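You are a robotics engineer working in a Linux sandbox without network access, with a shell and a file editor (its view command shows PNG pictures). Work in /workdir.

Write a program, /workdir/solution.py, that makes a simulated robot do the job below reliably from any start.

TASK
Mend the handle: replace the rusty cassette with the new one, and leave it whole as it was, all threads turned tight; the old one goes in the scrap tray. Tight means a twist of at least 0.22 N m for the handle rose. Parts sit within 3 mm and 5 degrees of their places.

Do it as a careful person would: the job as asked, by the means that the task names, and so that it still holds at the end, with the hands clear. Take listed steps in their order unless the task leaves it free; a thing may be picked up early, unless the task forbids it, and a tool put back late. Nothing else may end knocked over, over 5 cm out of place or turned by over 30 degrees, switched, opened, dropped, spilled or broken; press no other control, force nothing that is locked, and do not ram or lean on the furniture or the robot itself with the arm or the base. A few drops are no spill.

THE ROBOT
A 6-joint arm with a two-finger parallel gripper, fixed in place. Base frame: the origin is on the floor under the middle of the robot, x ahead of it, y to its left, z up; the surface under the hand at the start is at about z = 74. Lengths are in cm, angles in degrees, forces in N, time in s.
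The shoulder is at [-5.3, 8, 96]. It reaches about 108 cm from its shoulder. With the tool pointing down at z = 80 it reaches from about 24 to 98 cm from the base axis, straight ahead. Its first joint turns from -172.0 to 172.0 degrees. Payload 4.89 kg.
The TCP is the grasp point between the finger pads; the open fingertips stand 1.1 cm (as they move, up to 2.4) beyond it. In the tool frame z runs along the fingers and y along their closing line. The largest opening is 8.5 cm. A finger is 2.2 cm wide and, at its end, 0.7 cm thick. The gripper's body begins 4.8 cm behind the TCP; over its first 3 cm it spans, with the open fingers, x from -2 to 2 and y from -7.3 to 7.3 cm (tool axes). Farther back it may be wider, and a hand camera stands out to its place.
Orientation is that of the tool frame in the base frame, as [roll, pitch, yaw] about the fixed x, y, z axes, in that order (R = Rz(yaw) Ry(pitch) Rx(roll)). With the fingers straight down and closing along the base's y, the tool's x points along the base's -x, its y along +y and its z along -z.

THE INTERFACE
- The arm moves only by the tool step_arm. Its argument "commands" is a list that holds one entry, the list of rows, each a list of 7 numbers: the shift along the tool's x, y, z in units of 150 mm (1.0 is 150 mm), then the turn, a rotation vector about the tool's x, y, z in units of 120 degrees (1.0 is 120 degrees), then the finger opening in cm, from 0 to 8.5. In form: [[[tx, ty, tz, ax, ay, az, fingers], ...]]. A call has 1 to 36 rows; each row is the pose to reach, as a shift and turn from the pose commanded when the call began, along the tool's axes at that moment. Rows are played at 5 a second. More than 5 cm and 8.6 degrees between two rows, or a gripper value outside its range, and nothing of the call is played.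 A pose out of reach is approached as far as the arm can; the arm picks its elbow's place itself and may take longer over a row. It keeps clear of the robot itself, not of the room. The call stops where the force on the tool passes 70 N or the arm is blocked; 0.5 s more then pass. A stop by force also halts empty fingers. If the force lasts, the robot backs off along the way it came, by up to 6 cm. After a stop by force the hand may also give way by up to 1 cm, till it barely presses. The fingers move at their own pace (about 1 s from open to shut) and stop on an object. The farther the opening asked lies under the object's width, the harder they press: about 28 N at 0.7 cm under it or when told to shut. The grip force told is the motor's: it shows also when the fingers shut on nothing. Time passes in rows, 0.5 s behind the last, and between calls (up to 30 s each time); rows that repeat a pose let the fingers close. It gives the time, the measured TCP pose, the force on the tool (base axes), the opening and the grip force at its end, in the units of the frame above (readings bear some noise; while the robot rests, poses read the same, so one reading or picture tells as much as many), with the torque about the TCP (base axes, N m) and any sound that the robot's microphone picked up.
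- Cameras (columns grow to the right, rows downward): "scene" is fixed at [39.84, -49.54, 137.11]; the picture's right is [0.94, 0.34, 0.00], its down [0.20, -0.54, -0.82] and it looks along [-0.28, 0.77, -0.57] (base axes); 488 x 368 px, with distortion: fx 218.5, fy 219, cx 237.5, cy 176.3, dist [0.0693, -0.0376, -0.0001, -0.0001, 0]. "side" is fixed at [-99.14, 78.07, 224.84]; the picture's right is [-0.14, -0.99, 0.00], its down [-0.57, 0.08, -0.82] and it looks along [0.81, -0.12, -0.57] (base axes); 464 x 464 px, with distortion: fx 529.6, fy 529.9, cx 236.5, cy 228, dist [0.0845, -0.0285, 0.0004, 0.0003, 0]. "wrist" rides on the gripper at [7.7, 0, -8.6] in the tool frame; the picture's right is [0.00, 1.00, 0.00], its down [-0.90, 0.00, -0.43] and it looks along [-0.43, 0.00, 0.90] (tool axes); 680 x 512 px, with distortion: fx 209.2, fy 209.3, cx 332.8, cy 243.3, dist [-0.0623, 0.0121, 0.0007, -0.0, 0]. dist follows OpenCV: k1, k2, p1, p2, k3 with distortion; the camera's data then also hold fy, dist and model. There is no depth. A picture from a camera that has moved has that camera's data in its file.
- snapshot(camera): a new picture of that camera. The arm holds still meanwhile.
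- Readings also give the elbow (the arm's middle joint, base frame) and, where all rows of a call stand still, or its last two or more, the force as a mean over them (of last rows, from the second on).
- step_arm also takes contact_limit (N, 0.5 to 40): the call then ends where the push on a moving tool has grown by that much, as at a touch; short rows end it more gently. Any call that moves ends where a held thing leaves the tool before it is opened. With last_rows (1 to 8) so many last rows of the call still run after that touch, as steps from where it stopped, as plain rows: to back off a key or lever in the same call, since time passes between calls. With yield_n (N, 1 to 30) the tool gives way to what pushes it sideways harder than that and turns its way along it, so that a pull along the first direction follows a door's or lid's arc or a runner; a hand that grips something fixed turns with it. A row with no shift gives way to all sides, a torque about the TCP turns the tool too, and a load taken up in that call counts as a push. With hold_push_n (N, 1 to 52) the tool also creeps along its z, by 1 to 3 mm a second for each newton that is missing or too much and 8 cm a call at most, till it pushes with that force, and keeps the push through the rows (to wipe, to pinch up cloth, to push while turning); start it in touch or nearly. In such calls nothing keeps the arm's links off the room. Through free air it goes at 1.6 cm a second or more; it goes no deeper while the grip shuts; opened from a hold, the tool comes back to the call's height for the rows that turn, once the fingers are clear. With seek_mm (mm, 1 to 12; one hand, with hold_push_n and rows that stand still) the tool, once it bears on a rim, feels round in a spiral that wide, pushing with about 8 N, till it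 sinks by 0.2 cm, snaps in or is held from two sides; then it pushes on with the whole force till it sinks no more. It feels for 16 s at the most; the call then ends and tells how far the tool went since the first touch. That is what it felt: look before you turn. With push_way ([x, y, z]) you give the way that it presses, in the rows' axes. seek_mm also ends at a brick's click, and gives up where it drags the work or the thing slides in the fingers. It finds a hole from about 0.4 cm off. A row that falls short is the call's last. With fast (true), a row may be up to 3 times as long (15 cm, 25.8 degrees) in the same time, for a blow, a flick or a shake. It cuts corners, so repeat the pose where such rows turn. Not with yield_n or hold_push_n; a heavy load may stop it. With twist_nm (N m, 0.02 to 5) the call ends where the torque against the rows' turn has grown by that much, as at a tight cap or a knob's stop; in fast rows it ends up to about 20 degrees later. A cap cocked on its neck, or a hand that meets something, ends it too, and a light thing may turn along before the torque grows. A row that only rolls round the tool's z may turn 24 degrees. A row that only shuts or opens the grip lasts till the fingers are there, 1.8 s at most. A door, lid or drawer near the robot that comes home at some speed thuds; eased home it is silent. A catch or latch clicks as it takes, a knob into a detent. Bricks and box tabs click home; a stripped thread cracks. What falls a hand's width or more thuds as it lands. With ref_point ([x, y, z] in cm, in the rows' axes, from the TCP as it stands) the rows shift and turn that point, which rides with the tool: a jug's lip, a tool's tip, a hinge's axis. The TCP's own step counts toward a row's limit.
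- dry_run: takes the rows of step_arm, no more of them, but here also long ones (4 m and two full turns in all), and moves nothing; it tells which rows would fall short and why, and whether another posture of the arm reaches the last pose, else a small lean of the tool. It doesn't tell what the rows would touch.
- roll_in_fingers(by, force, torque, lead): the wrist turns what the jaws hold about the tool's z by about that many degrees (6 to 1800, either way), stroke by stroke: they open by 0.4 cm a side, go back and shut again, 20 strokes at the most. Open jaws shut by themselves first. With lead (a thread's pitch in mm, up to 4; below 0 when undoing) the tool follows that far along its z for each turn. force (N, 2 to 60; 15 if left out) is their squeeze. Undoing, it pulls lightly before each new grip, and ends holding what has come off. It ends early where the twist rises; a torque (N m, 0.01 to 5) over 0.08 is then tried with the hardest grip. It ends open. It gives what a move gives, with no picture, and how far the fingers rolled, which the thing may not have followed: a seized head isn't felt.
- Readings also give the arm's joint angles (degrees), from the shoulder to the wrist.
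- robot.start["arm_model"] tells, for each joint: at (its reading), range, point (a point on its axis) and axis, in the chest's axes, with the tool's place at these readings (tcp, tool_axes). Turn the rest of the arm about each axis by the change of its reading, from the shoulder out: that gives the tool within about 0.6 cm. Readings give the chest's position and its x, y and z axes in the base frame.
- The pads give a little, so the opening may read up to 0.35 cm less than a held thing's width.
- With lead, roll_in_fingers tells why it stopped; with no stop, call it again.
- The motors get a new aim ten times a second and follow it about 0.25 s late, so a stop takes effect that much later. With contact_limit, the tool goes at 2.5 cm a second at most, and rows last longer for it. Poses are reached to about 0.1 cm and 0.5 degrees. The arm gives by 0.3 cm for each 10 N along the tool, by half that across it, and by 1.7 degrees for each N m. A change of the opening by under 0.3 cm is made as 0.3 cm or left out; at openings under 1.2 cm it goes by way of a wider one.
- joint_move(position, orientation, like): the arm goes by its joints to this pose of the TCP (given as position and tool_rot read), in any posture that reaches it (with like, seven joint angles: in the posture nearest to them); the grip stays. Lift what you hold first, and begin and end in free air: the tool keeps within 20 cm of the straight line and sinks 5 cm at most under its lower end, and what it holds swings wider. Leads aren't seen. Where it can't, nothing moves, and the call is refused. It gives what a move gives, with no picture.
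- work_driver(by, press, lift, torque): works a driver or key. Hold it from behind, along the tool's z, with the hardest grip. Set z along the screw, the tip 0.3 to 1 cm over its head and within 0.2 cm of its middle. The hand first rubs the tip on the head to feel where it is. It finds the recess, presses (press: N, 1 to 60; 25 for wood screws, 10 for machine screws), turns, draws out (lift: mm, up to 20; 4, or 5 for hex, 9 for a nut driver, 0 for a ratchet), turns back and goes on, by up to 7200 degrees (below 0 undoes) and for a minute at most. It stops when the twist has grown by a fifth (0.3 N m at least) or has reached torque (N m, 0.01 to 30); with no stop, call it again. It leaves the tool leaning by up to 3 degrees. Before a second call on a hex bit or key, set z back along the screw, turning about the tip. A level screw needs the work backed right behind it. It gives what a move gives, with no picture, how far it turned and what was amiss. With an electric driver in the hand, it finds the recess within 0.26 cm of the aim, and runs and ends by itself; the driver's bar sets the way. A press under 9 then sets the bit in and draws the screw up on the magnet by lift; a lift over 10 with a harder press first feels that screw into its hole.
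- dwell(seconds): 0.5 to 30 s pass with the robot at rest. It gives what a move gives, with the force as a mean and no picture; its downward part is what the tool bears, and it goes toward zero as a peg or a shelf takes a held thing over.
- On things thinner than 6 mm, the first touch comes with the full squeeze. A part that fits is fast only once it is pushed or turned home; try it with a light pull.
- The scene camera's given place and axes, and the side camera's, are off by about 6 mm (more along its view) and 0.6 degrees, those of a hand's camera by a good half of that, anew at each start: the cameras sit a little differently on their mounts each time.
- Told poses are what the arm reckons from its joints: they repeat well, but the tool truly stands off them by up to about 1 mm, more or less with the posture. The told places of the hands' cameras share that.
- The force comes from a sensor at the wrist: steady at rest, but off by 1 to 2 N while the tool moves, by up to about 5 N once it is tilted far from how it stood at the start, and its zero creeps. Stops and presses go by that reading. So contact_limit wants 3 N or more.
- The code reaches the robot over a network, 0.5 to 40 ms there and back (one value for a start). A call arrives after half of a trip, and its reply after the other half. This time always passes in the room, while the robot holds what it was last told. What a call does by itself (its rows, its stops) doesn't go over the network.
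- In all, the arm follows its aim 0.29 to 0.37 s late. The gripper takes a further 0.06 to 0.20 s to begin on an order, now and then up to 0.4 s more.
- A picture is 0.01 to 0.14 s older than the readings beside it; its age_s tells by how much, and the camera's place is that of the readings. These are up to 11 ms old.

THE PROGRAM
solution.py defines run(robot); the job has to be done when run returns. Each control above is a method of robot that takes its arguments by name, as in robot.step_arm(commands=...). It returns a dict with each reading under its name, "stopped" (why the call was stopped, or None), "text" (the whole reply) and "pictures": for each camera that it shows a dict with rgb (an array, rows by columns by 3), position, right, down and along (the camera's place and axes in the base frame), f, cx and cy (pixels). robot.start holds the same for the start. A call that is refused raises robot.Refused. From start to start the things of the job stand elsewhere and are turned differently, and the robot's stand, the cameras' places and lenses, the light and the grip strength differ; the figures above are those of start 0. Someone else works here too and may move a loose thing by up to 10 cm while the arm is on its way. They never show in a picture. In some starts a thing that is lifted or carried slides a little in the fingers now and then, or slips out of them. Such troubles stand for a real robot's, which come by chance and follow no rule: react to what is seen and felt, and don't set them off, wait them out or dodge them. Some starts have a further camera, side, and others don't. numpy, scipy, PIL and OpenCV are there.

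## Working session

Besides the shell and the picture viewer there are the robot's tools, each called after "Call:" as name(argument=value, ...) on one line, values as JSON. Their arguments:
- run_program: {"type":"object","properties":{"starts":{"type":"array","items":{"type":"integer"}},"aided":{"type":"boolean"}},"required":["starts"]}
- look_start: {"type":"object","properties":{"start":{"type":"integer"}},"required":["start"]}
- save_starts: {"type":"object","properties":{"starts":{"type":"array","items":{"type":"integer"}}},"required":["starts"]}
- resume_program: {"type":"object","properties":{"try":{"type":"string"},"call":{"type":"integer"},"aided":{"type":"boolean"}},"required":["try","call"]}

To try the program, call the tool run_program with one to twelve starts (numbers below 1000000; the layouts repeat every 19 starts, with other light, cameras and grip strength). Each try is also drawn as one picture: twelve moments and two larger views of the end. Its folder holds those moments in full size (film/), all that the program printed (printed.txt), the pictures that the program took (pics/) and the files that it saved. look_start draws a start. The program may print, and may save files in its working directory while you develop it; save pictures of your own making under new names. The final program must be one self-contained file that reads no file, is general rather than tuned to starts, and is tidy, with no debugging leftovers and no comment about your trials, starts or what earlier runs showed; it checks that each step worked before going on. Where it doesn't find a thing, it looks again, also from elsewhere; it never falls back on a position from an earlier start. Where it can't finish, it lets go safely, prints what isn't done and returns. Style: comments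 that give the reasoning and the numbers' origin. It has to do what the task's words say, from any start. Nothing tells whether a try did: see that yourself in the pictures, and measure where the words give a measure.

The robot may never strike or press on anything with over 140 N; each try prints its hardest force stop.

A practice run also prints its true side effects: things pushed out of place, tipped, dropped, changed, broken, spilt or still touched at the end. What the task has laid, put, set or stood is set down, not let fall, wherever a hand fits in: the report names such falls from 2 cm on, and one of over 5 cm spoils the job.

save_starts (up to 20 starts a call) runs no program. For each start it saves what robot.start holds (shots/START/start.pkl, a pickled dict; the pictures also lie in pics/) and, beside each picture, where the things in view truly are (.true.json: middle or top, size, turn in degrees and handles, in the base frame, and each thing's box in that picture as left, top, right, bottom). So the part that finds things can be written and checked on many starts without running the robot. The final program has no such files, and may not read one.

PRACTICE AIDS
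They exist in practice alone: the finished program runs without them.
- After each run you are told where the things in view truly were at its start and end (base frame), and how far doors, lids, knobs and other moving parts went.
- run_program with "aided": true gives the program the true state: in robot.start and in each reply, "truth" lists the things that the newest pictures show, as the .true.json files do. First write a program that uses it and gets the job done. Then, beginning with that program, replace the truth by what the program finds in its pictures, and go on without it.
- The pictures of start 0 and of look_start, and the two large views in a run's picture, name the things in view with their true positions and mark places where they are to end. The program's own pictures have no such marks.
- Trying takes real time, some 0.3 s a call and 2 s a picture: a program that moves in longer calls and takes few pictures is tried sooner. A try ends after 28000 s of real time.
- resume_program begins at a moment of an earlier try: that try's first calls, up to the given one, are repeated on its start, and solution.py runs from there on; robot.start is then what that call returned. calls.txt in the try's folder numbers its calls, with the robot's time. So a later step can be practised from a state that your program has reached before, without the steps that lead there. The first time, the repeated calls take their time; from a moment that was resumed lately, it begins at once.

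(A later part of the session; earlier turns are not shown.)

```bash
cd /workdir && cat src/f_arm.py src/g_eye.py
```

```text
class Arm:
    """Moves in base coordinates. Rows count from the commanded pose, so that pose is kept track of."""

    def __init__(self, robot):
        self.robot, self.reading = robot, robot.start
        self.base = vec(*robot.start["chest position"]) + robot.start["arm_model"]["point"][0]
        self.opening, self.held_width, self.heard = 8.5, None, ""
        self.resync()

    @property
    def measured(self):
        return vec(*self.reading["position"]), rot("xyz", self.reading["tool_rot"])

    def resync(self):
        self.tcp, self.axes = self.measured

    def outward(self, tcp):
        """The heading in the middle of the last joint's range; the wrist stands 13.3 cm off the arm's plane."""
        way = tcp - self.base
        return bearing(way) - np.degrees(np.arcsin(13.3 / np.maximum(np.hypot(way[..., 0], way[..., 1]), 14)))

    def wrist(self, tcp, axes):
        """The places of the last two wrist joints (link lengths from the arm's model)."""
        outer = tcp - 24.2 * axes[..., 2]
        angle = np.radians(self.outward(outer))
        left = np.stack([-np.sin(angle), np.cos(angle), 0 * angle], -1)
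        return outer, outer - 10 * unit(np.cross(axes[..., 2], left)) - 13.3 * left

    def housings(self, tcp, axes):
        """Points on the undersides of those two joints."""
        outer, inner = self.wrist(tcp, axes)
        return np.concatenate([outer[..., None, :] + circle(5, -5, 8), inner[..., None, :] + circle(5, -7, 8)], -2)

    def reaches(self, tcp, axes):
        """Upper arm and forearm span 81.7 cm; a little is kept back from the stretched posture."""
        return np.linalg.norm(self.wrist(tcp, axes)[1] - self.base, axis=-1) < 81.2

    def angles(self, tcp, axes):
        """Heading, pitch and roll, with the heading unwrapped so that no move crosses the wrist's stop."""
        heading, pitch, roll = Rotation.from_matrix(axes @ DOWN).as_euler("ZYX", degrees=True).T
        middle = self.outward(tcp - 24.2 * axes[..., 2])
        return np.stack([middle + wrap(heading - middle), pitch, -roll], -1)

    def path(self, tcp, axes, step, swing=8.0):
        start, end = self.angles(self.tcp, self.axes), self.angles(tcp, axes)
        count = int(np.ceil(max(np.linalg.norm(tcp - self.tcp) / step, np.abs(end - start).sum() / swing, 0.5)))
        shares = np.arange(1, count + 1) / count
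        return [(self.tcp + share * (tcp - self.tcp), tool_axes(*(start + share * (end - start)))) for share in shares]

    def play(self, poses, **limits):
        """One call through the poses; True if it was stopped."""
        rows = [[*self.axes.T @ (tcp - self.tcp) / 15,
                 *Rotation.from_matrix(self.axes.T @ axes).as_rotvec(degrees=True) / 120, self.opening]
                for tcp, axes in poses]
        self.reading = self.robot.step_arm(commands=[np.array(rows).tolist()], **limits)
        why, text = self.reading["stopped"] or "", self.reading["text"]
        self.heard += " ".join(line for line in text.splitlines() if line.startswith("heard"))
        if "row's line" in why:
            # After a touch the command stays on the line that was being followed.
            way = unit(poses[-1][0] - self.tcp)
            self.tcp = self.tcp + way * ((self.measured[0] - self.tcp) @ way)
        elif why or "out of reach" in text:
            self.resync()
        else:
            self.tcp, self.axes = poses[-1]
        if self.held_width and ("left the tool" in why or self.reading["gripper_width"] < self.held_width - 0.45):
            self.held_width = None
            raise Dropped
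        return bool(why)

    def follow(self, poses, rest=0, **limits):
        """Go through the poses, one a row, then stand for `rest` rows; True if stopped."""
        last = self.tcp
        for k, (place, turned) in enumerate(poses):
            for _ in range(200):    # what is out of reach is drawn in toward the robot
                if self.reaches(place, turned):
                    break
                place = place - 0.2 * unit((place - self.base) * (1, 1, 0))
            last = last + unit(place - last) * min(np.linalg.norm(place - last), 4.8)       # a row's limit is 5 cm
            poses[k] = last, turned
        poses += poses[-1:] * rest
        # A rotation vector must stay under half a turn within one call.
        turning = np.abs(self.angles(*poses[-1]) - self.angles(self.tcp, self.axes)).sum()
        size = 36 if turning < 170 else min(int(160 * (len(poses) - rest) / turning), 36)
        return any(self.play(poses[k:k + size], **limits) for k in range(0, len(poses), size))

    def move(self, tcp=None, axes=None, step=3.0, swing=8.0, **options):
        """Go straight, `step` cm and `swing` degrees a row; True if stopped."""
        tcp, axes = self.tcp if tcp is None else tcp, self.axes if axes is None else axes
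        return self.follow(self.path(tcp, axes, step, swing), **options)

    def to_height(self, z, **options):
        return self.move(vec(*self.tcp[:2], z), **options)

    def settle(self):
        """In free air the measured pose tells what is commanded; this keeps rounding from adding up."""
        tcp, axes = self.measured
        self.tcp = self.tcp + 0.3 * (tcp - self.tcp)
        self.axes = self.axes @ turn(0.3 * Rotation.from_matrix(self.axes.T @ axes).as_rotvec(degrees=True))

    def grip(self, width):
        """Close with the full squeeze; True if something of that width is held."""
        self.opening = max(width - 1.3, 0)
        self.move(rest=2)
        self.held_width = width if abs(self.reading["gripper_width"] - width) < 0.35 else None
        return self.held_width is not None

    def open(self, opening):
        self.opening, self.held_width = opening, None
        self.move(rest=1)


class Surveyor:
    """Finds the door and the parts with the hand camera, and moves the hand about above them."""

    def __init__(self, robot):
        self.robot, self.arm = robot, Arm(robot)
        self.bench, self.mount, self.white = None, np.zeros(6), None
        self.load = np.zeros((0, 3))        # hull of the held part, in the tool's axes

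    def look(self):
        picture = self.robot.snapshot(camera="wrist")["pictures"]["wrist"]
        view = View(picture, (*self.arm.measured, self.arm.reading["gripper_width"]), self.mount)
        if self.bench:
            self.bench.note(view)
        return view

    def look_from(self, tcp, axes):
        if not self.bench:
            self.arm.move(tcp, axes, rest=1)
            return self.look()
        # Empty fingers are spread, so as to hide less.
        self.travel(tcp, axes, rest=1, opening=None if self.arm.held_width else 8.5)
        return self.look()

    def travel(self, tcp, axes, rest=0, opening=None):
        """Go to this pose or as low over it as is safe.

        The empty hand crosses at one height. A load is carried slowly and follows the ground, so
        that it neither falls far nor strikes hard if it slips.
        """
        arm = self.arm
        opening = opening or arm.opening
        ground = self.bench.ground(margin=1.0)
        body = np.concatenate([hand_points(arm.opening), hand_points(opening), self.load])
        spare, slope, step, limits = (1.2, 0.8, 0.5, {"contact_limit": 15}) if arm.held_width else (1.8, 0, 3.0, {})
        for extra in (0.0, 1.5, 3.0):       # where something is met, try again higher
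            places, turned = map(np.array, zip((arm.tcp, arm.axes), *arm.path(tcp, axes, 0.5, 4.0)))
            points = np.concatenate([placed(body, places, turned), arm.housings(places, turned)], 1)
            need = places[:, 2] + spare + extra - gap(points, ground)
            need[-1] = max(need[-1], tcp[2]) if arm.held_width else need[-1]
            steps = np.arange(len(need))
            heights = (need - slope * np.abs(steps - steps[:, None])).max(1)
            if heights[0] > arm.tcp[2] + 0.05 and arm.to_height(heights[0], step=step, **limits):
                continue
            arm.opening = opening
            if arm.held_width:
                places[:, 2] = np.maximum(heights, arm.tcp[2] - slope * steps)
                stopped = arm.follow(list(zip(places, turned))[1:], rest, **limits)
            else:
                stopped = arm.move(vec(*tcp[:2], max(tcp[2], heights[-1])), axes, step=step, rest=rest)
            if not stopped:
                return arm.settle()
            arm.resync()
        raise Dropped("the hand's way is blocked")

    def touch(self, point, heading, force=4.0):
        """Lower the fingertips, 2.6 cm apart, onto what lies near this point; the height they find."""
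        arm = self.arm
        tcp = point + fingertip(2.6) * UP
        self.travel(tcp, tool_axes(heading), opening=2.6)
        arm.open(2.6)
        arm.to_height(min(tcp[2] + 1.3, arm.tcp[2]), step=0.5, contact_limit=force)
        arm.to_height(tcp[2] - 1.0, step=0.15, contact_limit=force)
        height = arm.measured[0][2] - fingertip(2.6)
        arm.to_height(arm.tcp[2] + 1.5)
        arm.settle()
        return height

    # ---- the door

    def spot_door(self):
        """The middle of the door's top to a centimetre or so, as (x, y, z, yaw), and a view of it."""
        arm, start = self.arm, self.robot.start
        views = [View(picture, (*arm.measured, 8.5) if name == "wrist" else None)
                 for name, picture in start["pictures"].items()]
        high = max(arm.tcp[2], TABLE_HEIGHT + 29)       # over the leaflet, which stands 27 cm tall
        arm.to_height(high)
        tried = []

        def likeliest():
            found = [c for c in door_candidates(views, arm.base, 105, 1.0)
                     if all(np.hypot(*np.subtract(c[1:3], old)) > 8 for old in tried)]
            return found[0] if found else (0.0, *arm.tcp[:2], 0.0)

        for attempt in range(6):
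            score, x, y, _ = likeliest()
            if score < 0.4 or attempt:      # nothing convincing: look all round from here
                middle = arm.outward(arm.tcp)
                views += [self.look_from(arm.tcp, tool_axes(middle + swing, -30)) for swing in (-110, -35, 35, 110)]
            else:
                middle = arm.outward(arm.tcp)
                swing = np.clip(wrap(bearing(vec(x, y, 0) - arm.tcp) - middle), -130, 130)
                views.append(self.look_from(arm.tcp, tool_axes(middle + swing, -30)))
            score, x, y, _ = likeliest()
            tried.append((x, y))
            if score < 0.25:
                continue
            way = unit(vec(x, y, 0) - arm.base * (1, 1, 0))
            views.append(self.look_from(vec(x, y, high) - 17 * way, tool_axes(bearing(way), -20)))
            score, x, y, yaw = door_candidates(views[-1:], (x, y), 30, 0.5)[0]
            if score > 0.5:
                return vec(x, y, TABLE_HEIGHT + DOOR_THICKNESS, yaw), views[-1]
        raise Failed("the door was not found")

    def survey(self):
        """Measure the door and the camera's true mount together, from views that differ in heading and pitch."""
        door, view = self.spot_door()
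        door = fit_door([view], door, False)[0]
        rough, views = Bench(door, self.arm.base), [view]
        for x, y, z, swing, pitch in ((0, -9, 13, 0, -25), (3, -3, 12, -80, 0), (0, -2, 13, 0, 0),
                                      (-3, -3, 12, 80, 0), (-5, -3, 11.5, 75, 20)):
            side = np.sign(np.linalg.det(rough.axes))
            views.append(self.look_from(rough.at(side * x, y, z), tool_axes(rough.front + swing, pitch)))
        door = fit_door(views, fit_door(views, door, False)[0], True, 1.0)[0]
        top = door[:3] + (level_grid((0, 0), 5, 0.5, 0).reshape(-1, 3) * (1.8, 1, 1)) @ rot("z", door[3]).T
        self.white = np.median(np.concatenate([view.colours(top)[view.sees(top)] for view in views]), 0)

        # The spindle stands 4 cm off the middle, and the lever points to the far end.
        ends = rot("z", door[3] + vec(0, 180)[:, None])
        feet = door[:3] - 4 * ends[:, :, 0]
        end = np.argmax(agreement(ROSE, views, self.white, feet + 0.9 * UP, ends, 1.5)
                        + agreement(LEVER, views, self.white, feet + ends @ vec(5, 0, 5.85), ends, 1.5))
        door[3] += 180 * end
        self.bench = Bench(vec(*feet[end], door[3]), self.arm.base)

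        # Pictures tell height poorly, so it is felt; that also settles the camera's place along its view.
        self.arm.move(self.bench.at(9, -4.4, 12), tool_axes(self.bench.front))
        door[2] = self.touch(self.bench.at(9, -4.4, 0), self.bench.front)
        self.arm.to_height(door[2] + 10)
        door, self.mount, share = fit_door(views, door, True)
        if share < 0.7:
            raise Failed("the door's edges are not where they should be")
        self.bench = Bench(vec(*door[:3] - 4 * rot("z", door[3])[:, 0], door[3]), self.arm.base)
        for view in views:
            view.remount(self.mount)
            self.bench.note(view)
        return views

    # ---- the parts

    def on_spindle(self, part, centres, axes):
        hole = centres + axes @ (ELBOW - 2.5 * UP if part.shape is LEVER else 0 * UP)
        return (np.linalg.norm((hole - self.bench.origin)[..., :2], axis=-1) < 0.7) & (tilt(axes) % 150 < 30)

    def scorer(self, part, views):
        """Agreement with the pictures, less a little for sinking into things, hovering, or lying on strangers."""
        ground, strange = self.bench.ground(part, supports=True), self.bench.strangers() * (part.shape is not TRAY) > 0

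        def score(centres, axes, sigma):
            hull = placed(part.shape.hull[::2], centres, axes)
            over = gap(hull, ground)
            hover = np.where(self.on_spindle(part, centres, axes), 0, np.clip(over - 0.2, 0, 2))
            return (agreement(part.shape, views, self.white, centres, axes, sigma, 2 if sigma > 2 else 1)
                    - 0.2 * np.clip(-over - 0.15, 0, 2) - 0.1 * hover
                    - 0.3 * self.bench.lookup(strange, hull[:, ::8]).mean(-1))

        return score

    def likely_cells(self, part, views, centre, radius, wrong):
        """Places on the table or the door where some view shows the part's colour."""
        cells = level_grid(centre, radius, 0.5, 0).reshape(-1, 3)
        cells[:, 2] = self.bench.ground(part, supports=True)(cells) + 0.8
        likely = np.max([view.sample(view.project(cells), evidence(view, part.shape.colour, self.white, 4))[:, 2]
                         + view.sees(cells) - 1 for view in views], 0) > -0.7
        likely &= (self.bench.lookup(self.bench.strangers(), cells) == 0) | (part.shape is TRAY)
        for place in wrong:
            likely &= np.linalg.norm((cells - place)[:, :2], axis=-1) > 5
        return cells[likely] if likely.any() else centre[None]

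    def guesses(self, part, cells, count):
        """Random poses that rest on the bench at these places."""
        ground = self.bench.ground(part, supports=True)
        centres = cells[RANDOM.integers(len(cells), size=count)] + RANDOM.uniform(-0.4, 0.4, (count, 3))
        kind, (roll, pitch, yaw) = RANDOM.random(count), RANDOM.uniform(-180, 180, (3, count))
        if part.shape is TRAY:
            roll, pitch = 0 * roll, 0 * pitch
        elif part.shape is LEVER:       # on its side, hanging by its neck, or propped up anyhow
            roll, pitch = np.where(kind < 0.4, 90 * np.sign(roll), roll * 0.7), np.where(kind % 0.2 < 0.1, 0, pitch / 4)
        else:                           # on either face, on its rim, or propped up anyhow
            roll, pitch = np.select([kind < 0.2, kind < 0.3, kind < 0.4], [0, 180, 90], roll), 0 * pitch
        axes = rot("xyz", np.stack([roll, pitch, yaw], -1))
        centres[:, 2] -= gap(placed(part.shape.hull[::2], centres, axes), ground)
        if part.shape is not TRAY:      # or caught on the spindle
            few = slice(count // 20)
            lean = RANDOM.normal(size=(count // 20, 3)) * (7, 7, 0)
            axes[few] = turn(lean) @ rot("z", yaw[few, None]) @ rot("x", 180.0 * (kind[few, None] < 0.15))
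            centres[few] = self.bench.origin + RANDOM.uniform(part.seat, part.seat + 4, (count // 20, 1)) * UP
            centres[few] -= axes[few] @ ELBOW * (part.shape is LEVER)
        return centres, axes

    def refine(self, part, views, centres, axes, stages, level=False):
        turns = {LEVER: (30, 8, 8), TRAY: (0, 0, 8)}.get(part.shape, (25, 25, 0))
        if level or part.shape is TRAY:
            return climb(self.scorer(part, views), centres, axes, stages, vec(1, 1, 0), turns * UP)
        return climb(self.scorer(part, views), centres, axes, stages, np.ones(3), vec(*turns))

    def find(self, part, views, centre, radius, wrong=()):
        """The best pose within `radius` of `centre` and away from `wrong` places, as (centre, axes, score)."""
        score, kept = self.scorer(part, views), []
        cells = self.likely_cells(part, views, centre, radius, wrong)
        for _ in range(20 if part.shape is LEVER else 5):
            centres, axes = self.guesses(part, cells, 10000)
            best = np.argsort(-score(centres, axes, 4))[:300]
            kept.append((centres[best], axes[best]))
        centres, axes = map(np.concatenate, zip(*kept))
        # One pose for each place and lean, lest the best guess crowd out the rest.
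        order = np.argsort(-score(centres, axes, 4))
        oblong = part.shape in (LEVER, TRAY)
        keys = np.hstack([centres / 0.8, axes[:, :, 2] / 0.4, axes[:, :, 0] / 0.2 * oblong])[order]
        order = order[np.unique(np.round(keys), axis=0, return_index=True)[1]]
        return self.refine(part, views, centres[order], axes[order],
                           [(4, 0.6, 200, 3), (2, 0.3, 80, 3), (1, 0.15, 16, 4), (0.6, 0.06, 3, 6)])

    def views_of(self, point, slanting=False):
        """Views from different sides, high enough to pass over a part in any position."""
        swings, ahead, pitch = ((-95, -30, 30, 95), -5.0, -20) if slanting else ((-80, 0, 80), 1.5, 0)
        headings = self.bench.front + vec(*swings)
        if wrap(bearing(-self.arm.axes[:, 0]) - self.bench.front) > 0:
            headings = headings[::-1]
        tcp = vec(*point[:2], self.bench.origin[2] + 10.5 - 2 * slanting)
        return [self.look_from(tcp + rot("z", heading) @ vec(ahead, 0, 0), tool_axes(heading, pitch))
                for heading in headings]

    def wide_views(self, high):
        """Views that cover the bench round the door, the strip behind it included."""
        bench, stops = self.bench, ((-8, -10, 60), (0, 3, 90), (6, -16, 0), (22, -8, -60), (12, 3, -90))
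        return [self.look_from(bench.at(x, y, high), tool_axes(bench.front + swing)) for x, y, swing in stops]

    def settled(self, part, views, centre, axes):
        """What lies nearly level on level ground does lie level, at its height; returns centre and axes."""
        if part.shape is RUSTY and axes[2, 2] < 0:      # scrap has no wrong side
            axes = axes @ rot("x", 180)
        ground = self.bench.ground(part, supports=True)
        even = np.ptp(ground(placed(1.1 * part.shape.hull, centre, axes))) < 0.1
        if part.shape not in (LEVER, TRAY) and min(tilt(axes), 180 - tilt(axes)) < (20 if even else 8):
            axes = rot("x", 180.0 * (axes[2, 2] < 0))
            over = gap(placed(part.shape.hull, centre, axes), ground)
            if self.on_spindle(part, centre, axes):
                centre = vec(*self.bench.origin[:2], centre[2] - over * (over < 0.4))
                axes = rot("z", self.bench.yaw) @ axes
            elif abs(over) < 0.4:
                centre, axes, _ = self.refine(part, views, (centre - over * UP)[None], axes[None],
                                              [(0.6, 0.1, 1, 5)], level=True)
        return centre, axes

    def blots(self, part, views):
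        """Places on the table where the views agree that something unknown lies, the largest first."""
        bench = self.bench
        cells = bench.cells + 0.8 * UP
        seen = np.array([view.sees(cells) & view.not_under_door(cells) for view in views])
        green = np.array([is_green(view.colours(cells)) for view in views])
        blot = (seen.sum(0) > 1) & ~(seen & green).any(0) & (bench.ground(part, 1.5)(cells) < bench.table + 0.1)
        blot &= np.linalg.norm((cells - self.arm.base)[..., :2], axis=-1) < 92
        _, _, sizes, middles = cv2.connectedComponentsWithStats(np.uint8(blot))
        return [cells[tuple(np.int32(middles[k, ::-1]))] for k in np.argsort(-sizes[:, 4]) if k and sizes[k, 4] > 6]

    def sights(self, part):
        """Close sights (views, centre, axes, score): near where the part was last, then on the whole bench."""
        last, tried = part.centre, []
        for high in (0, 12, 18)[last is None:]:
            views = self.wide_views(high) if high else self.views_of(last)
            middle, radius = (self.bench.at(8, -3, 0), 38) if high else (last, 18)
            centre, axes, score = self.find(part, views, middle, radius, tried)
            if not high and np.linalg.norm((centre - last)[:2]) < 5:
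                yield views, centre, axes, score
            for place in [centre] + self.blots(part, views)[:3]:
                if all(np.linalg.norm((place - other)[:2]) > 3 for other in tried):
                    tried.append(place)
                    close = self.views_of(place, slanting=True)
                    yield close, *self.find(part, close, place, 4)

    def search(self, part):
        """Find a part anew. A doubtful sight must beat three others, and a poor one all of them."""
        part.state, found = "lost", []
        for views, centre, axes, score in self.sights(part):
            found.append((score, *self.settled(part, views, centre, axes)))
            score, centre, axes = max(found, key=lambda sight: sight[0])
            if score > (SURE if len(found) < 4 else LIKELY):
                break
        if score < FAINT:
            raise Failed(f"the {part.name} was not found")
        part.lies(centre, axes)

    def confirm(self, part):
        """Check from above that a part still lies as believed, and correct its place."""
        if part.shape is LEVER:
            views = self.views_of(part.centre)
            axes = part.axes @ rot("x", np.linspace(-40, 40, 9)[:, None])
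            centre, axes, score = self.refine(part, views, np.tile(part.centre, (9, 1)), axes,
                                              [(2, 0.3, 9, 3), (1, 0.15, 4, 4), (0.6, 0.06, 2, 6)])
        else:
            views = [self.look_from(part.centre + 6.5 * UP, tool_axes(self.bench.front))]
            centres = level_grid(part.centre, 1.5, 0.15, part.centre[2]).reshape(-1, 3)
            centre, axes, score = self.refine(part, views, centres, np.tile(part.axes, (len(centres), 1, 1)),
                                              [(1.2, 0.2, 20, 2), (0.6, 0.06, 4, 4)], level=True)
        if score > LIKELY:
            part.lies(*self.settled(part, views, centre, axes))
        return score > LIKELY

    def locate(self, part):
        if part.state == "lost" or part.state == "loose" and not self.confirm(part):
            self.search(part)

    def square_yaw(self, part, view):
        """Turn the cassette's axes to its square hole, the centre being allowed a little play."""
        spins = part.axes @ rot("z", np.repeat(np.arange(0, 90, 5.0), 25)[:, None])
        centres = np.tile(level_grid(part.centre, 0.12, 0.06, part.centre[2]).reshape(-1, 3), (18, 1))
        centre, axes, _ = climb(lambda c, a, sigma: agreement(SQUARE_HOLE, [view], self.white, c, a, sigma),
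                                centres, spins, [(0.6, 0.04, 6, 4)], vec(1, 1, 0), 80 * UP)
        # The hole's walls mirror the ground, so its edges differ in contrast, which skews that match.
        # The colour step is therefore centred at points along each side, each counting alike.
        sides, along = rot("z", vec(0, 90, 180, 270)[:, None]), np.linspace(-0.36, 0.36, 7)
        side = np.array([[0.425 + x, y, 0.4] for y in along for x in np.linspace(-0.09, 0.09, 8)])
        points = placed(side, np.zeros((4, 3)), sides).reshape(4, 7, 8, 3)
        for _ in range(16):
            rgb = view.sample(view.project(centre + points @ axes.T), view.picture["rgb"].astype(np.float32))
            steps = np.linalg.norm(np.diff(rgb, axis=2), axis=-1) + 1e-6
            outward = steps @ np.linspace(-0.09, 0.09, 7) / steps.sum(-1)
            centre = centre + axes @ (outward.mean(1) @ sides[:, :, 0])
            axes = axes @ rot("z", -2 * np.degrees(outward.mean(0) @ along / (along @ along)))
        part.axes = axes
```

```bash
cd /workdir && cat src/c_door.py src/d_shapes.py src/e_bench.py
```

```text
def door_border():
    """Points and tangents round the door's top, in the door's axes from its middle."""
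    corners = np.array([[-10, -6, 0], [10, -6, 0], [10, 6, 0], [-10, 6, 0]], float)
    sides = np.roll(corners, -1, 0) - corners
    shares = np.linspace(0.04, 0.96, 40)[:, None, None]
    return (corners + shares * sides).reshape(-1, 3), np.tile(unit(sides), (len(shares), 1))


def fit_door(views, door, calibrate, height_spread=1e-3):
    """Fit the middle of the door's top (x, y, z, yaw) to its edges, and if asked the camera's mount too.

    Returns door, mount and the share of the border in view that lies on an edge.
    """
    border, tangents = door_border()
    # The lever hides some of the border, whichever way it points.
    lever = np.array([[x, 0, 5.85] for x in np.arange(-8.5, 9, 0.5)]
                     + [[x, 0, z] for x in (-4, 4) for z in range(1, 6)])
    # The last unknown is how many pixels the bright top bleeds outward.
    prior = guess = np.concatenate([door, np.zeros(7)])
    spread = vec(50, 50, height_spread, 90, 0.3, 0.3, 0.6, 0.4, 0.4, 0.4, 0.5)
    if not calibrate:
        spread[4:] = 1e-3

    def on_door(x, points):
        return x[:3] + points @ rot("z", x[3]).T

    def pixels(view, x, points):
        view.remount(x[4:10])
        return view.project(on_door(x, points))

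    for reach in (14, 8, 4, 2.5, 2.5):
        offsets, matches = np.arange(-reach, reach + 0.1, 0.5), []
        for view in views:
            at, points = pixels(view, guess, border), on_door(guess, border)
            seen = view.sees(points) & ~view.behind(points, on_door(guess, lever), 1.5)
            outward = unit(pixels(view, guess, border + 0.1 * tangents) - at)[:, ::-1] * (-1, 1)
            profile = view.sample(at[:, None] + offsets[:, None] * outward[:, None]).min(-1)
            # The weakest colour falls alike toward the brown sides and toward the green table.
            fall = profile[:, :-2] - profile[:, 2:]
            weights = np.maximum(fall - 0.5 * fall.max(1)[:, None], 0) + 1e-9
            weights *= np.abs(np.arange(fall.shape[1]) - fall.argmax(1)[:, None]) <= 3
            edges = at + (weights @ offsets[1:-1] / weights.sum(1))[:, None] * outward
            matches.append((view, edges, outward, seen & (fall.max(1) > 12), seen))

        def misses(x):
            return np.concatenate([((pixels(view, x, border) - edges) * outward).sum(1)[sharp] + x[10]
                                   for view, edges, outward, sharp, _ in matches])

        def residuals(x):
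            miss = misses(x)
            return np.concatenate([miss / (1 + (7 * miss / reach) ** 2) ** 0.4, 0.5 * (x - prior) / spread])

        guess = least_squares(residuals, guess, x_scale="jac", max_nfev=25).x
    share = (np.abs(misses(guess)) < 1).sum() / max(sum(match[4].sum() for match in matches), 80)
    return guess[:4], guess[4:10], share


def circle(radius, z, count):
    angles = (np.arange(count) + 0.5) * 2 * np.pi / count
    return np.stack([radius * np.cos(angles), radius * np.sin(angles), np.full(count, z)], -1)


def rim(radius, z, face, outer=True):
    """Edge samples (point, tangent, the two faces that meet there, bulge) of a circle about z."""
    count = int(8 + 8 * radius)
    out, up = circle(1, 0, count), np.tile(face * UP, (count, 1))
    return circle(radius, z, count), np.cross(UP, out), up, out if outer else up, np.zeros(count)


def flanks(start, end, radius, count):
    """Edge samples of a cylinder's outline: points of its axis, moved across the line of sight."""
    points = np.tile(np.linspace(start, end, count), (2, 1))
    along = np.tile(unit(np.subtract(end, start, dtype=float)), (2 * count, 1))
    return points, along, 0 * along, 0 * along, np.repeat([radius, -radius], count)


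def ball(centre, radius, outward, facing):
    """Edge samples of a ball's outline in these directions, as seen from the side that `facing` names."""
    faces = np.tile(vec(*facing), (len(outward), 1))
    return np.tile(centre, (len(outward), 1)), np.cross(faces, outward), faces, faces, np.full(len(outward), radius)


def square(half, z):
    """Edge samples of a square hole in a top face."""
    sides = np.repeat([rot("z", 90 * k) for k in range(4)], 4, 0)
    points = np.einsum("nij,nj->ni", sides, [[half, s * half, z] for s in (-0.6, -0.2, 0.2, 0.6)] * 4)
    return points, sides[:, :, 1], sides[:, :, 2], sides[:, :, 2], np.zeros(16)


def walls(half_x, half_y, z, side):
    """Edge samples of a level rectangle whose sides show from outside (side 1) or from inside (-1)."""
    out = np.repeat([rot("z", 90 * k)[:, 0] for k in range(4)], 6, 0)
    along = np.cross(UP, out)
    points = (out + np.tile(np.linspace(-0.75, 0.75, 6), 4)[:, None] * along) * (half_x, half_y, 0) + z * UP
    return points, along, side * out, side * out, np.zeros(24)


def patch(points, face, sign=1.0):
    """Colour samples (point, face, whether the part's colour is due there)."""
    return points, np.tile(face * UP, (len(points), 1)), np.full(len(points), sign)


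def band(radius):
    """Colour samples round a disc's side."""
    return circle(radius, 0, 16), circle(1, 0, 16), np.ones(16)


def brass(r, g, b):
    return (b < 0.56 * g) & (g > 0.55 * r) & (r > 0.9 * g)


def rust(r, g, b):
    return (g < 0.88 * r) & (g > 0.42 * r) & (b > 0.62 * g) & (g < 0.45)


def black(r, g, b):
    return (np.abs(r - g) < 0.03 + 0.1 * g) & (np.abs(b - g) < 0.03 + 0.15 * g) & (g < 0.5)


def red(r, g, b):
    return (r > 1.9 * g) & (r > 1.9 * b) & (r > 0.2)


def chrome(r, g, b):
    return (g < 1.1 * r) & (b > 0.72 * r) & (g > 0.25)


class Shape:
    """A part in its own axes (z up as it sits on the spindle): its edges, colours and hull."""

    def __init__(self, colour, edges, patches, rings, disc=True):
        self.colour, self.rings, self.hull, self.disc = colour, rings, np.concatenate(rings), disc
        self.edges = [np.concatenate(column).astype(np.float32) for column in zip(*edges)]
        self.patches = [np.concatenate(column).astype(np.float32) for column in zip(*patches)]


# Sizes in cm, measured in rectified hand-camera pictures and by gripping. A round part's origin
# is its middle; the lever's lies in the bar, 5 cm from the neck; the tray's is under its middle.
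DISC_RIMS = [rim(1.9, 0.4, 1), rim(1.9, -0.4, -1)]
DISC_HULL = [circle(radius, z, 16) for radius in (1.9, 1.0) for z in (-0.4, 0.4)]
CASSETTE = Shape(brass, DISC_RIMS + [rim(0.87, 0.4, 1, False)],
                 [patch(circle(1.7, 0.4, 8), 1), patch(circle(0.7, 0.4, 4), 1), patch(circle(1.2, 0.4, 6), 1, -1),
                  patch(circle(1.7, -0.4, 6), -1), patch(circle(1.2, -0.4, 12), -1), band(1.9)], DISC_HULL)
SQUARE_HOLE = Shape(brass, [square(0.43, 0.4)], [patch(circle(0.7, 0.4, 4), 1)], DISC_HULL)
RUSTY = Shape(rust, DISC_RIMS,
              [patch(circle(radius, 0.4 * face, 8), face) for radius in (0.8, 1.6) for face in (1, -1)] + [band(1.9)],
              DISC_HULL)
BUSH = Shape(black, [rim(1.83, -0.4, 1), rim(1.83, -0.6, -1), rim(0.88, 0.6, 1, False), rim(0.62, -0.6, -1, False)],
             [patch(circle(1.5, -0.5, 12), 0), patch(circle(0.75, 0.4, 4), 0)],
             [circle(1.85, -0.6, 16), circle(1.85, -0.4, 16), circle(0.9, -0.4, 12), circle(0.9, 0.6, 12)])
ROSE = Shape(chrome, [rim(2.47, 0.8, 1), rim(2.6, -0.8, -1), rim(0.97, 0.8, 1, False), rim(0.97, 0.6, -1, False),
                      rim(2.25, -0.8, -1, False), flanks((0, 0, -0.5), (0, 0, 0.4), 2.6, 2)],
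             [patch(circle(radius, 0.7, 8), face) for radius in (1.5, 2.1) for face in (1, -1)] + [band(2.6)],
             [circle(2.6, -0.8, 24), circle(2.5, 0.8, 24), circle(1.4, 0.8, 12)])
ELBOW, ALONG_BAR = vec(-5, 0, 0), rot("y", 90)
BEND = vec(-4.75, 0, 0)     # the elbow's brink mirrors the table, so its outline shows this far in
NECK_END = rim(0.95, -3.45, -1)
LEVER = Shape(chrome, [flanks((-4.4, 0, 0), (7.2, 0, 0), 0.95, 16), flanks((-5, 0, -0.3), (-5, 0, -3.3), 0.95, 6),
                       (NECK_END[0] + ELBOW,) + NECK_END[1:], ball(BEND, 0.95, circle(1, 0, 16)[5:11], (0, 0, 1)),
                       *(ball(BEND, 0.95, circle(1, 0, 16)[4:8, (0, 2, 1)], (0, side, 0)) for side in (1, -1)),
                       [column @ ALONG_BAR.T if column.ndim == 2 else column for column in rim(0.9, 7.55, 1)]],
              [patch(np.linspace((-5, 0, 0), (7, 0, 0), 13), 0), patch(np.linspace((-5, 0, -1), (-5, 0, -3), 3), 0)],
              [circle(0.95, z, 8) + ELBOW for z in (-3.45, -2.3, -1.2, 0)]
              + [circle(0.95, x, 10) @ ALONG_BAR.T for x in np.linspace(-5, 7.4, 11)], disc=False)
TRAY_RIM = np.array([[-6.5, -5, 3], [6.5, -5, 3], [6.5, 5, 3], [-6.5, 5, 3]])
TRAY = Shape(red, [walls(6.15, 4.65, 0, 1), walls(6.35, 4.85, 3, -1)],     # its walls flare
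             [patch(walls(5.8, 4.3, 3, 0)[0], 0)]
             + [(*walls(*outside)[:3:2], np.full(24, -1.0)) for outside in ((6.8, 5.3, 0, 1), (7, 5.5, 3, -1))],
             [TRAY_RIM * (0.95, 0.93, 0), TRAY_RIM], disc=False)


def evidence(view, colour, white, sigma):
    """Per pixel: edge strength by doubled direction (two channels), colour match, and clear sight."""
    if (colour, sigma) not in view.maps:
        def gradients(image):
            gx, gy = (cv2.Sobel(image, -1, *order, scale=1 / 8) for order in ((1, 0), (0, 1)))
            return (gx * gx).sum(-1), (gy * gy).sum(-1), (gx * gy).sum(-1)

        # Logarithms let dark edges count. Shadows are soft, so what survives a blur is taken off.
        image = np.log(view.rgb + 30)
        xx, yy, xy = gradients(image)
        sharp = np.sqrt(xx + yy) - np.sqrt(sum(gradients(blur(image, 2.5))[:2]))
        sharp = np.maximum(sharp - np.median(np.abs(sharp)), 0)
        sharp = sharp / (sharp + 0.03) / (xx + yy + 1e-9) * np.hypot(1, sigma)
        match = colour(*np.moveaxis(view.rgb / white, -1, 0)) * 2.0 - 1
        layers = np.stack([sharp * (xx - yy), sharp * 2 * xy, match, np.ones_like(match)], -1)
        view.maps = {(colour, sigma): blur((layers * view.clear[..., None]).astype(np.float32), sigma)}
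    return view.maps[colour, sigma]


def agreement(shape, views, white, centres, axes, sigma, stride=1):
    """How well each pose explains the pictures: about 0 for chance, 0.5 to 0.8 for the part itself."""
    points, tangents, face, wall, bulge = (column[::stride] for column in shape.edges)
    spots, spot_faces, due = (column[::stride] for column in shape.patches)
    centres, back = centres.astype(np.float32), axes.astype(np.float32).transpose(0, 2, 1)
    sums = np.zeros((4, len(centres)))
    for view in views:
        maps = evidence(view, shape.colour, white, sigma)
        eye = ((view.position - centres)[:, None] @ axes).astype(np.float32)    # in the part's axes
        sight = eye - points
        shown = np.maximum((sight * face).sum(-1), (sight * wall).sum(-1)) >= 0
        at = centres[:, None] + (points + bulge[:, None] * unit(np.cross(tangents, sight))) @ back
        shown &= view.not_under_door(at)
        pixels = view.project(at)
        dx, dy = np.moveaxis(unit(view.project(at + 0.2 * tangents @ back) - pixels), -1, 0)
        values = view.sample(pixels, maps)
        across = values[..., 0] * (dy * dy - dx * dx) - values[..., 1] * 2 * dx * dy
        # Seen edge-on, a disc would match any straight line, so such a view counts for little.
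        weight = np.minimum(np.abs(unit(eye)[:, 0, 2]) / 0.6, 1) ** 2 if shape.disc else 1
        sums[:2] += weight * (shown * across).sum(1), weight * (shown * values[..., 3]).sum(1)
        at = centres[:, None] + spots @ back
        shown = (((eye - spots) * spot_faces).sum(-1) >= 0) & view.not_under_door(at)
        if shape.disc:      # a face that does not look up mirrors the table's green
            shown &= axes[:, 2] @ spot_faces.T >= 0.4 * np.linalg.norm(spot_faces, axis=-1)
        values = view.sample(view.project(at), maps)
        sums[2:] += (shown * due * values[..., 2]).sum(1), (shown * values[..., 3]).sum(1)
    # The added counts keep a pose that is hardly in sight from scoring.
    return sums[0] / (sums[1] + 0.15 * len(points)) + 0.3 * (sums[2] / (sums[3] + 0.1 * len(spots)) - 1) + 0.1


def climb(score, centres, axes, stages, shifts, turns):
    """Improve many poses side by side by random steps, dropping the worst from stage to stage.

    A stage is (blur in pixels, step in cm, poses kept, rounds). `shifts` scales the step along the
    base's axes, and `turns` gives degrees per cm of step about the part's own.
    """
    brood = 30
    for sigma, step, kept, rounds in stages:
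        best = np.argsort(-score(centres, axes, sigma))[:kept]
        centres, axes = centres[best], axes[best]
        for _ in range(rounds):
            size = step * RANDOM.random((len(centres) * brood, 1))
            size[::brood] = 0
            moved = np.repeat(centres, brood, 0) + size * shifts * RANDOM.normal(size=(len(size), 3))
            turned = np.repeat(axes, brood, 0) @ turn(size * turns * RANDOM.normal(size=(len(size), 3)))
            scores = score(moved, turned, sigma).reshape(-1, brood)
            best = scores.argmax(1) + brood * np.arange(len(centres))
            centres, axes = moved[best], turned[best]
    best = scores.max(1).argmax()
    return centres[best], axes[best], scores.max()


def tool_axes(heading, pitch=0.0, roll=0.0):
    """Heading runs from the camera to the fingers; a positive pitch raises the camera."""
    return rot("z", heading) @ DOWN @ rot("y", pitch) @ rot("x", roll)


def tilt(axes):
    return np.degrees(np.arccos(np.clip(axes[..., 2, 2], -1, 1)))


def hand_points(opening):
    """Points that fill the gripper and its camera (tool axes), closely enough to catch the spindle."""
    # The camera and its collar, as felt by leaning the hand onto the table.
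    camera = np.array([[x, y, z] for z, far in ((-8.1, 8.8), (-11, 10)) for y in (-3, 3) for x in (-5.3, far)])
    shares = np.stack(np.meshgrid(*(np.linspace(0, 1, n) for n in (4, 3, 4))), -1).reshape(-1, 1, 3)
    corners = np.array([[k >> 2, k >> 1 & 1, k & 1] for k in range(8)])
    weights = np.where(corners, shares, 1 - shares).prod(-1)
    return np.concatenate([weights @ block for block in gripper_blocks(opening) + [camera]])


def placed(points, centres, axes):
    """Points of a body at one pose or at many."""
    return centres[..., None, :] + points @ np.swapaxes(axes, -1, -2)


class Part:
    """A loose thing and where it is believed to be."""

    def __init__(self, name, shape, width=0.0, grip=(0, 0, 0), spare=0.0, seat=0.0, top=0.0, park=(0, 0)):
        self.name, self.shape = name, shape
        self.width, self.grip, self.spare = width, vec(*grip), spare    # grip: the TCP in the part's axes
        self.seat, self.top, self.park = seat, top, park
        self.play = 2.3 if shape is LEVER else 1.3      # how much wider than the part the fingers come down
        self.centre = self.axes = None
        self.state = "lost"     # or "mounted" (known to sit on the spindle), "loose", "held"
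        self.missed = []        # tool axes of the grasps that have failed since the last good one

    def lies(self, centre, axes):
        self.centre, self.axes, self.state = centre, axes, "loose"


class Bench:
    """The work place as a map of heights, for settling guessed poses and keeping the hand clear."""

    HALF, STEP, COARSE = 54, 0.15, 0.6

    def __init__(self, door, robot_base):
        self.origin, self.yaw = door[:3], door[3]
        self.table = self.origin[2] - DOOR_THICKNESS
        self.axes = rot("z", self.yaw)
        self.axes[:, 1] *= np.sign((self.origin - robot_base) @ self.axes[:, 1])
        self.front = bearing(self.axes[:, 1])       # the heading with the camera on the robot's side
        self.parts, self.tray = [], Part("scrap tray", TRAY)
        self.cells = level_grid(self.origin, self.HALF, self.COARSE, self.table)
        self.seen, self.bare = (np.zeros(self.cells.shape[:2], bool) for _ in range(2))

    def at(self, x, y, z):
        """From the spindle's foot: x along the lever, y away from the robot, z up."""
        return self.origin + self.axes @ vec(x, y, z)

    def box(self, x0, x1, y0, y1, top):
        return np.array([self.at(x, y, top) for x in (x0, x1) for y in (y0, y1)])

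    def note(self, view):
        """Learn from a view where the table is bare, and blank the clutter and the door's edges in it."""
        view.bench, seen, rgb = self, view.sees(self.cells), view.colours(self.cells)
        self.seen |= seen
        self.bare |= seen & is_green(rgb)
        # What covers the table over a width of 9 cm, and is neither door nor red tray, is no part either.
        known = is_green(rgb) | (rgb[..., 0] > 1.9 * rgb[..., 1])
        covered = np.uint8(~(seen & known) & view.not_under_door(self.cells))
        wide = cv2.morphologyEx(covered, cv2.MORPH_OPEN, round_kernel(15))
        kept = cv2.dilate(np.uint8(seen), round_kernel(5)) > cv2.dilate(wide * seen, round_kernel(5))
        outlines = [np.int32(view.project(self.cells[line[:, 0, 1], line[:, 0, 0]]))
                    for line in cv2.findContours(np.uint8(kept), cv2.RETR_LIST, cv2.CHAIN_APPROX_NONE)[0]]
        view.clear *= cv2.fillPoly(np.zeros_like(view.clear), outlines, 1)
        corners = self.box(-6, 14, -6, 6, 0)[[0, 1, 3, 2]]
        for start, end in zip(corners, np.roll(corners, 1, 0)):
            facing = (view.position - start)[:2] @ ((start + end) / 2 - self.at(4, 0, 0))[:2] > 0
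            for sink in (0, DOOR_THICKNESS)[:1 + facing]:
                line = view.project(np.linspace(start, end, 20) - sink * UP)
                cv2.polylines(view.clear, [np.int32(np.round(line))], False, 0, 3)

    def pixels(self, points, step):
        return (points[..., :2] - self.origin[:2] + self.HALF) / step

    def lookup(self, chart, points):
        last = len(chart) - 1
        cell = np.clip(self.pixels(points, 2 * self.HALF / last) + 0.5, 0, last).astype(np.int32)
        return chart[cell[..., 1], cell[..., 0]]

    def strangers(self):
        """Heights of whatever else covers the table, and of what lies beyond its edge."""
        covered = (self.seen & ~self.bare).astype(np.uint8)
        known = [self.box(-10, 18, -10, 10, 0)]
        if self.tray.centre is not None:
            known.append(placed(TRAY_RIM * 1.6, self.tray.centre, self.tray.axes))
        for corners in known:
            cv2.fillConvexPoly(covered, cv2.convexHull(np.int32(self.pixels(corners, self.COARSE))), 0)
        covered = cv2.morphologyEx(covered, cv2.MORPH_OPEN, round_kernel(9))
        # Their height is unknown; the tallest is the leaflet, which leans back and stands 27 cm.
        return np.minimum(2 * self.COARSE * cv2.distanceTransform(covered, cv2.DIST_L2, 3), 27)

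    def ground(self, without=None, margin=0.0, supports=False):
        """A function that gives the height of what stands at or within `margin` of given points.

        With `supports`, only what a part may lie on counts: neither the spindle nor strangers.
        """
        solids = [self.box(-6, 14, -6, 6, 0), self.box(-7.2, -6, -0.8, 0.8, -1.3), self.origin + circle(2.2, 0.4, 24)]
        for x in (-3, 11):      # the brackets
            solids += [self.box(x - 1, x + 1, -8.2, 8.2, -4.2), self.box(x - 1, x + 1, -6.2, 6.2, -2)]
        if not supports:
            solids.append(self.box(-0.4, 0.4, -0.4, 0.4, 4.5))
        if self.tray.centre is not None and without is not self.tray:
            outer, inner, floor = (placed(TRAY_RIM * scale, self.tray.centre, self.tray.axes)
                                   for scale in ((1, 1, 1), (0.94, 0.92, 1), (1, 1, 0.13)))
            solids += [floor] + [np.array([outer[k - 1], outer[k], inner[k - 1], inner[k]]) for k in range(4)]
        for part in self.parts:
            if part is not without and part.state in ("mounted", "loose"):
                rings = [placed(ring, part.centre, part.axes) for ring in part.shape.rings]
                solids += [np.concatenate(pair) for pair in zip(rings, rings[1:])]
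        size = int(2 * self.HALF / self.STEP) + 1
        heights = cv2.resize(self.strangers(), (size, size)) * (not supports) + np.float32(self.table)
        for solid in sorted(solids, key=lambda points: points[:, 2].max()):
            outline = cv2.convexHull(np.round(self.pixels(solid, self.STEP)).astype(np.int32))
            cv2.fillConvexPoly(heights, outline, float(solid[:, 2].max()))
        reach = 2 * int(round(margin / self.STEP)) + 1
        heights = cv2.dilate(heights, round_kernel(reach))
        return lambda points: self.lookup(heights, points)


def gap(points, ground):
    """The least height of a set of points over the ground."""
    return (points[..., 2] - ground(points)).min(-1)
```

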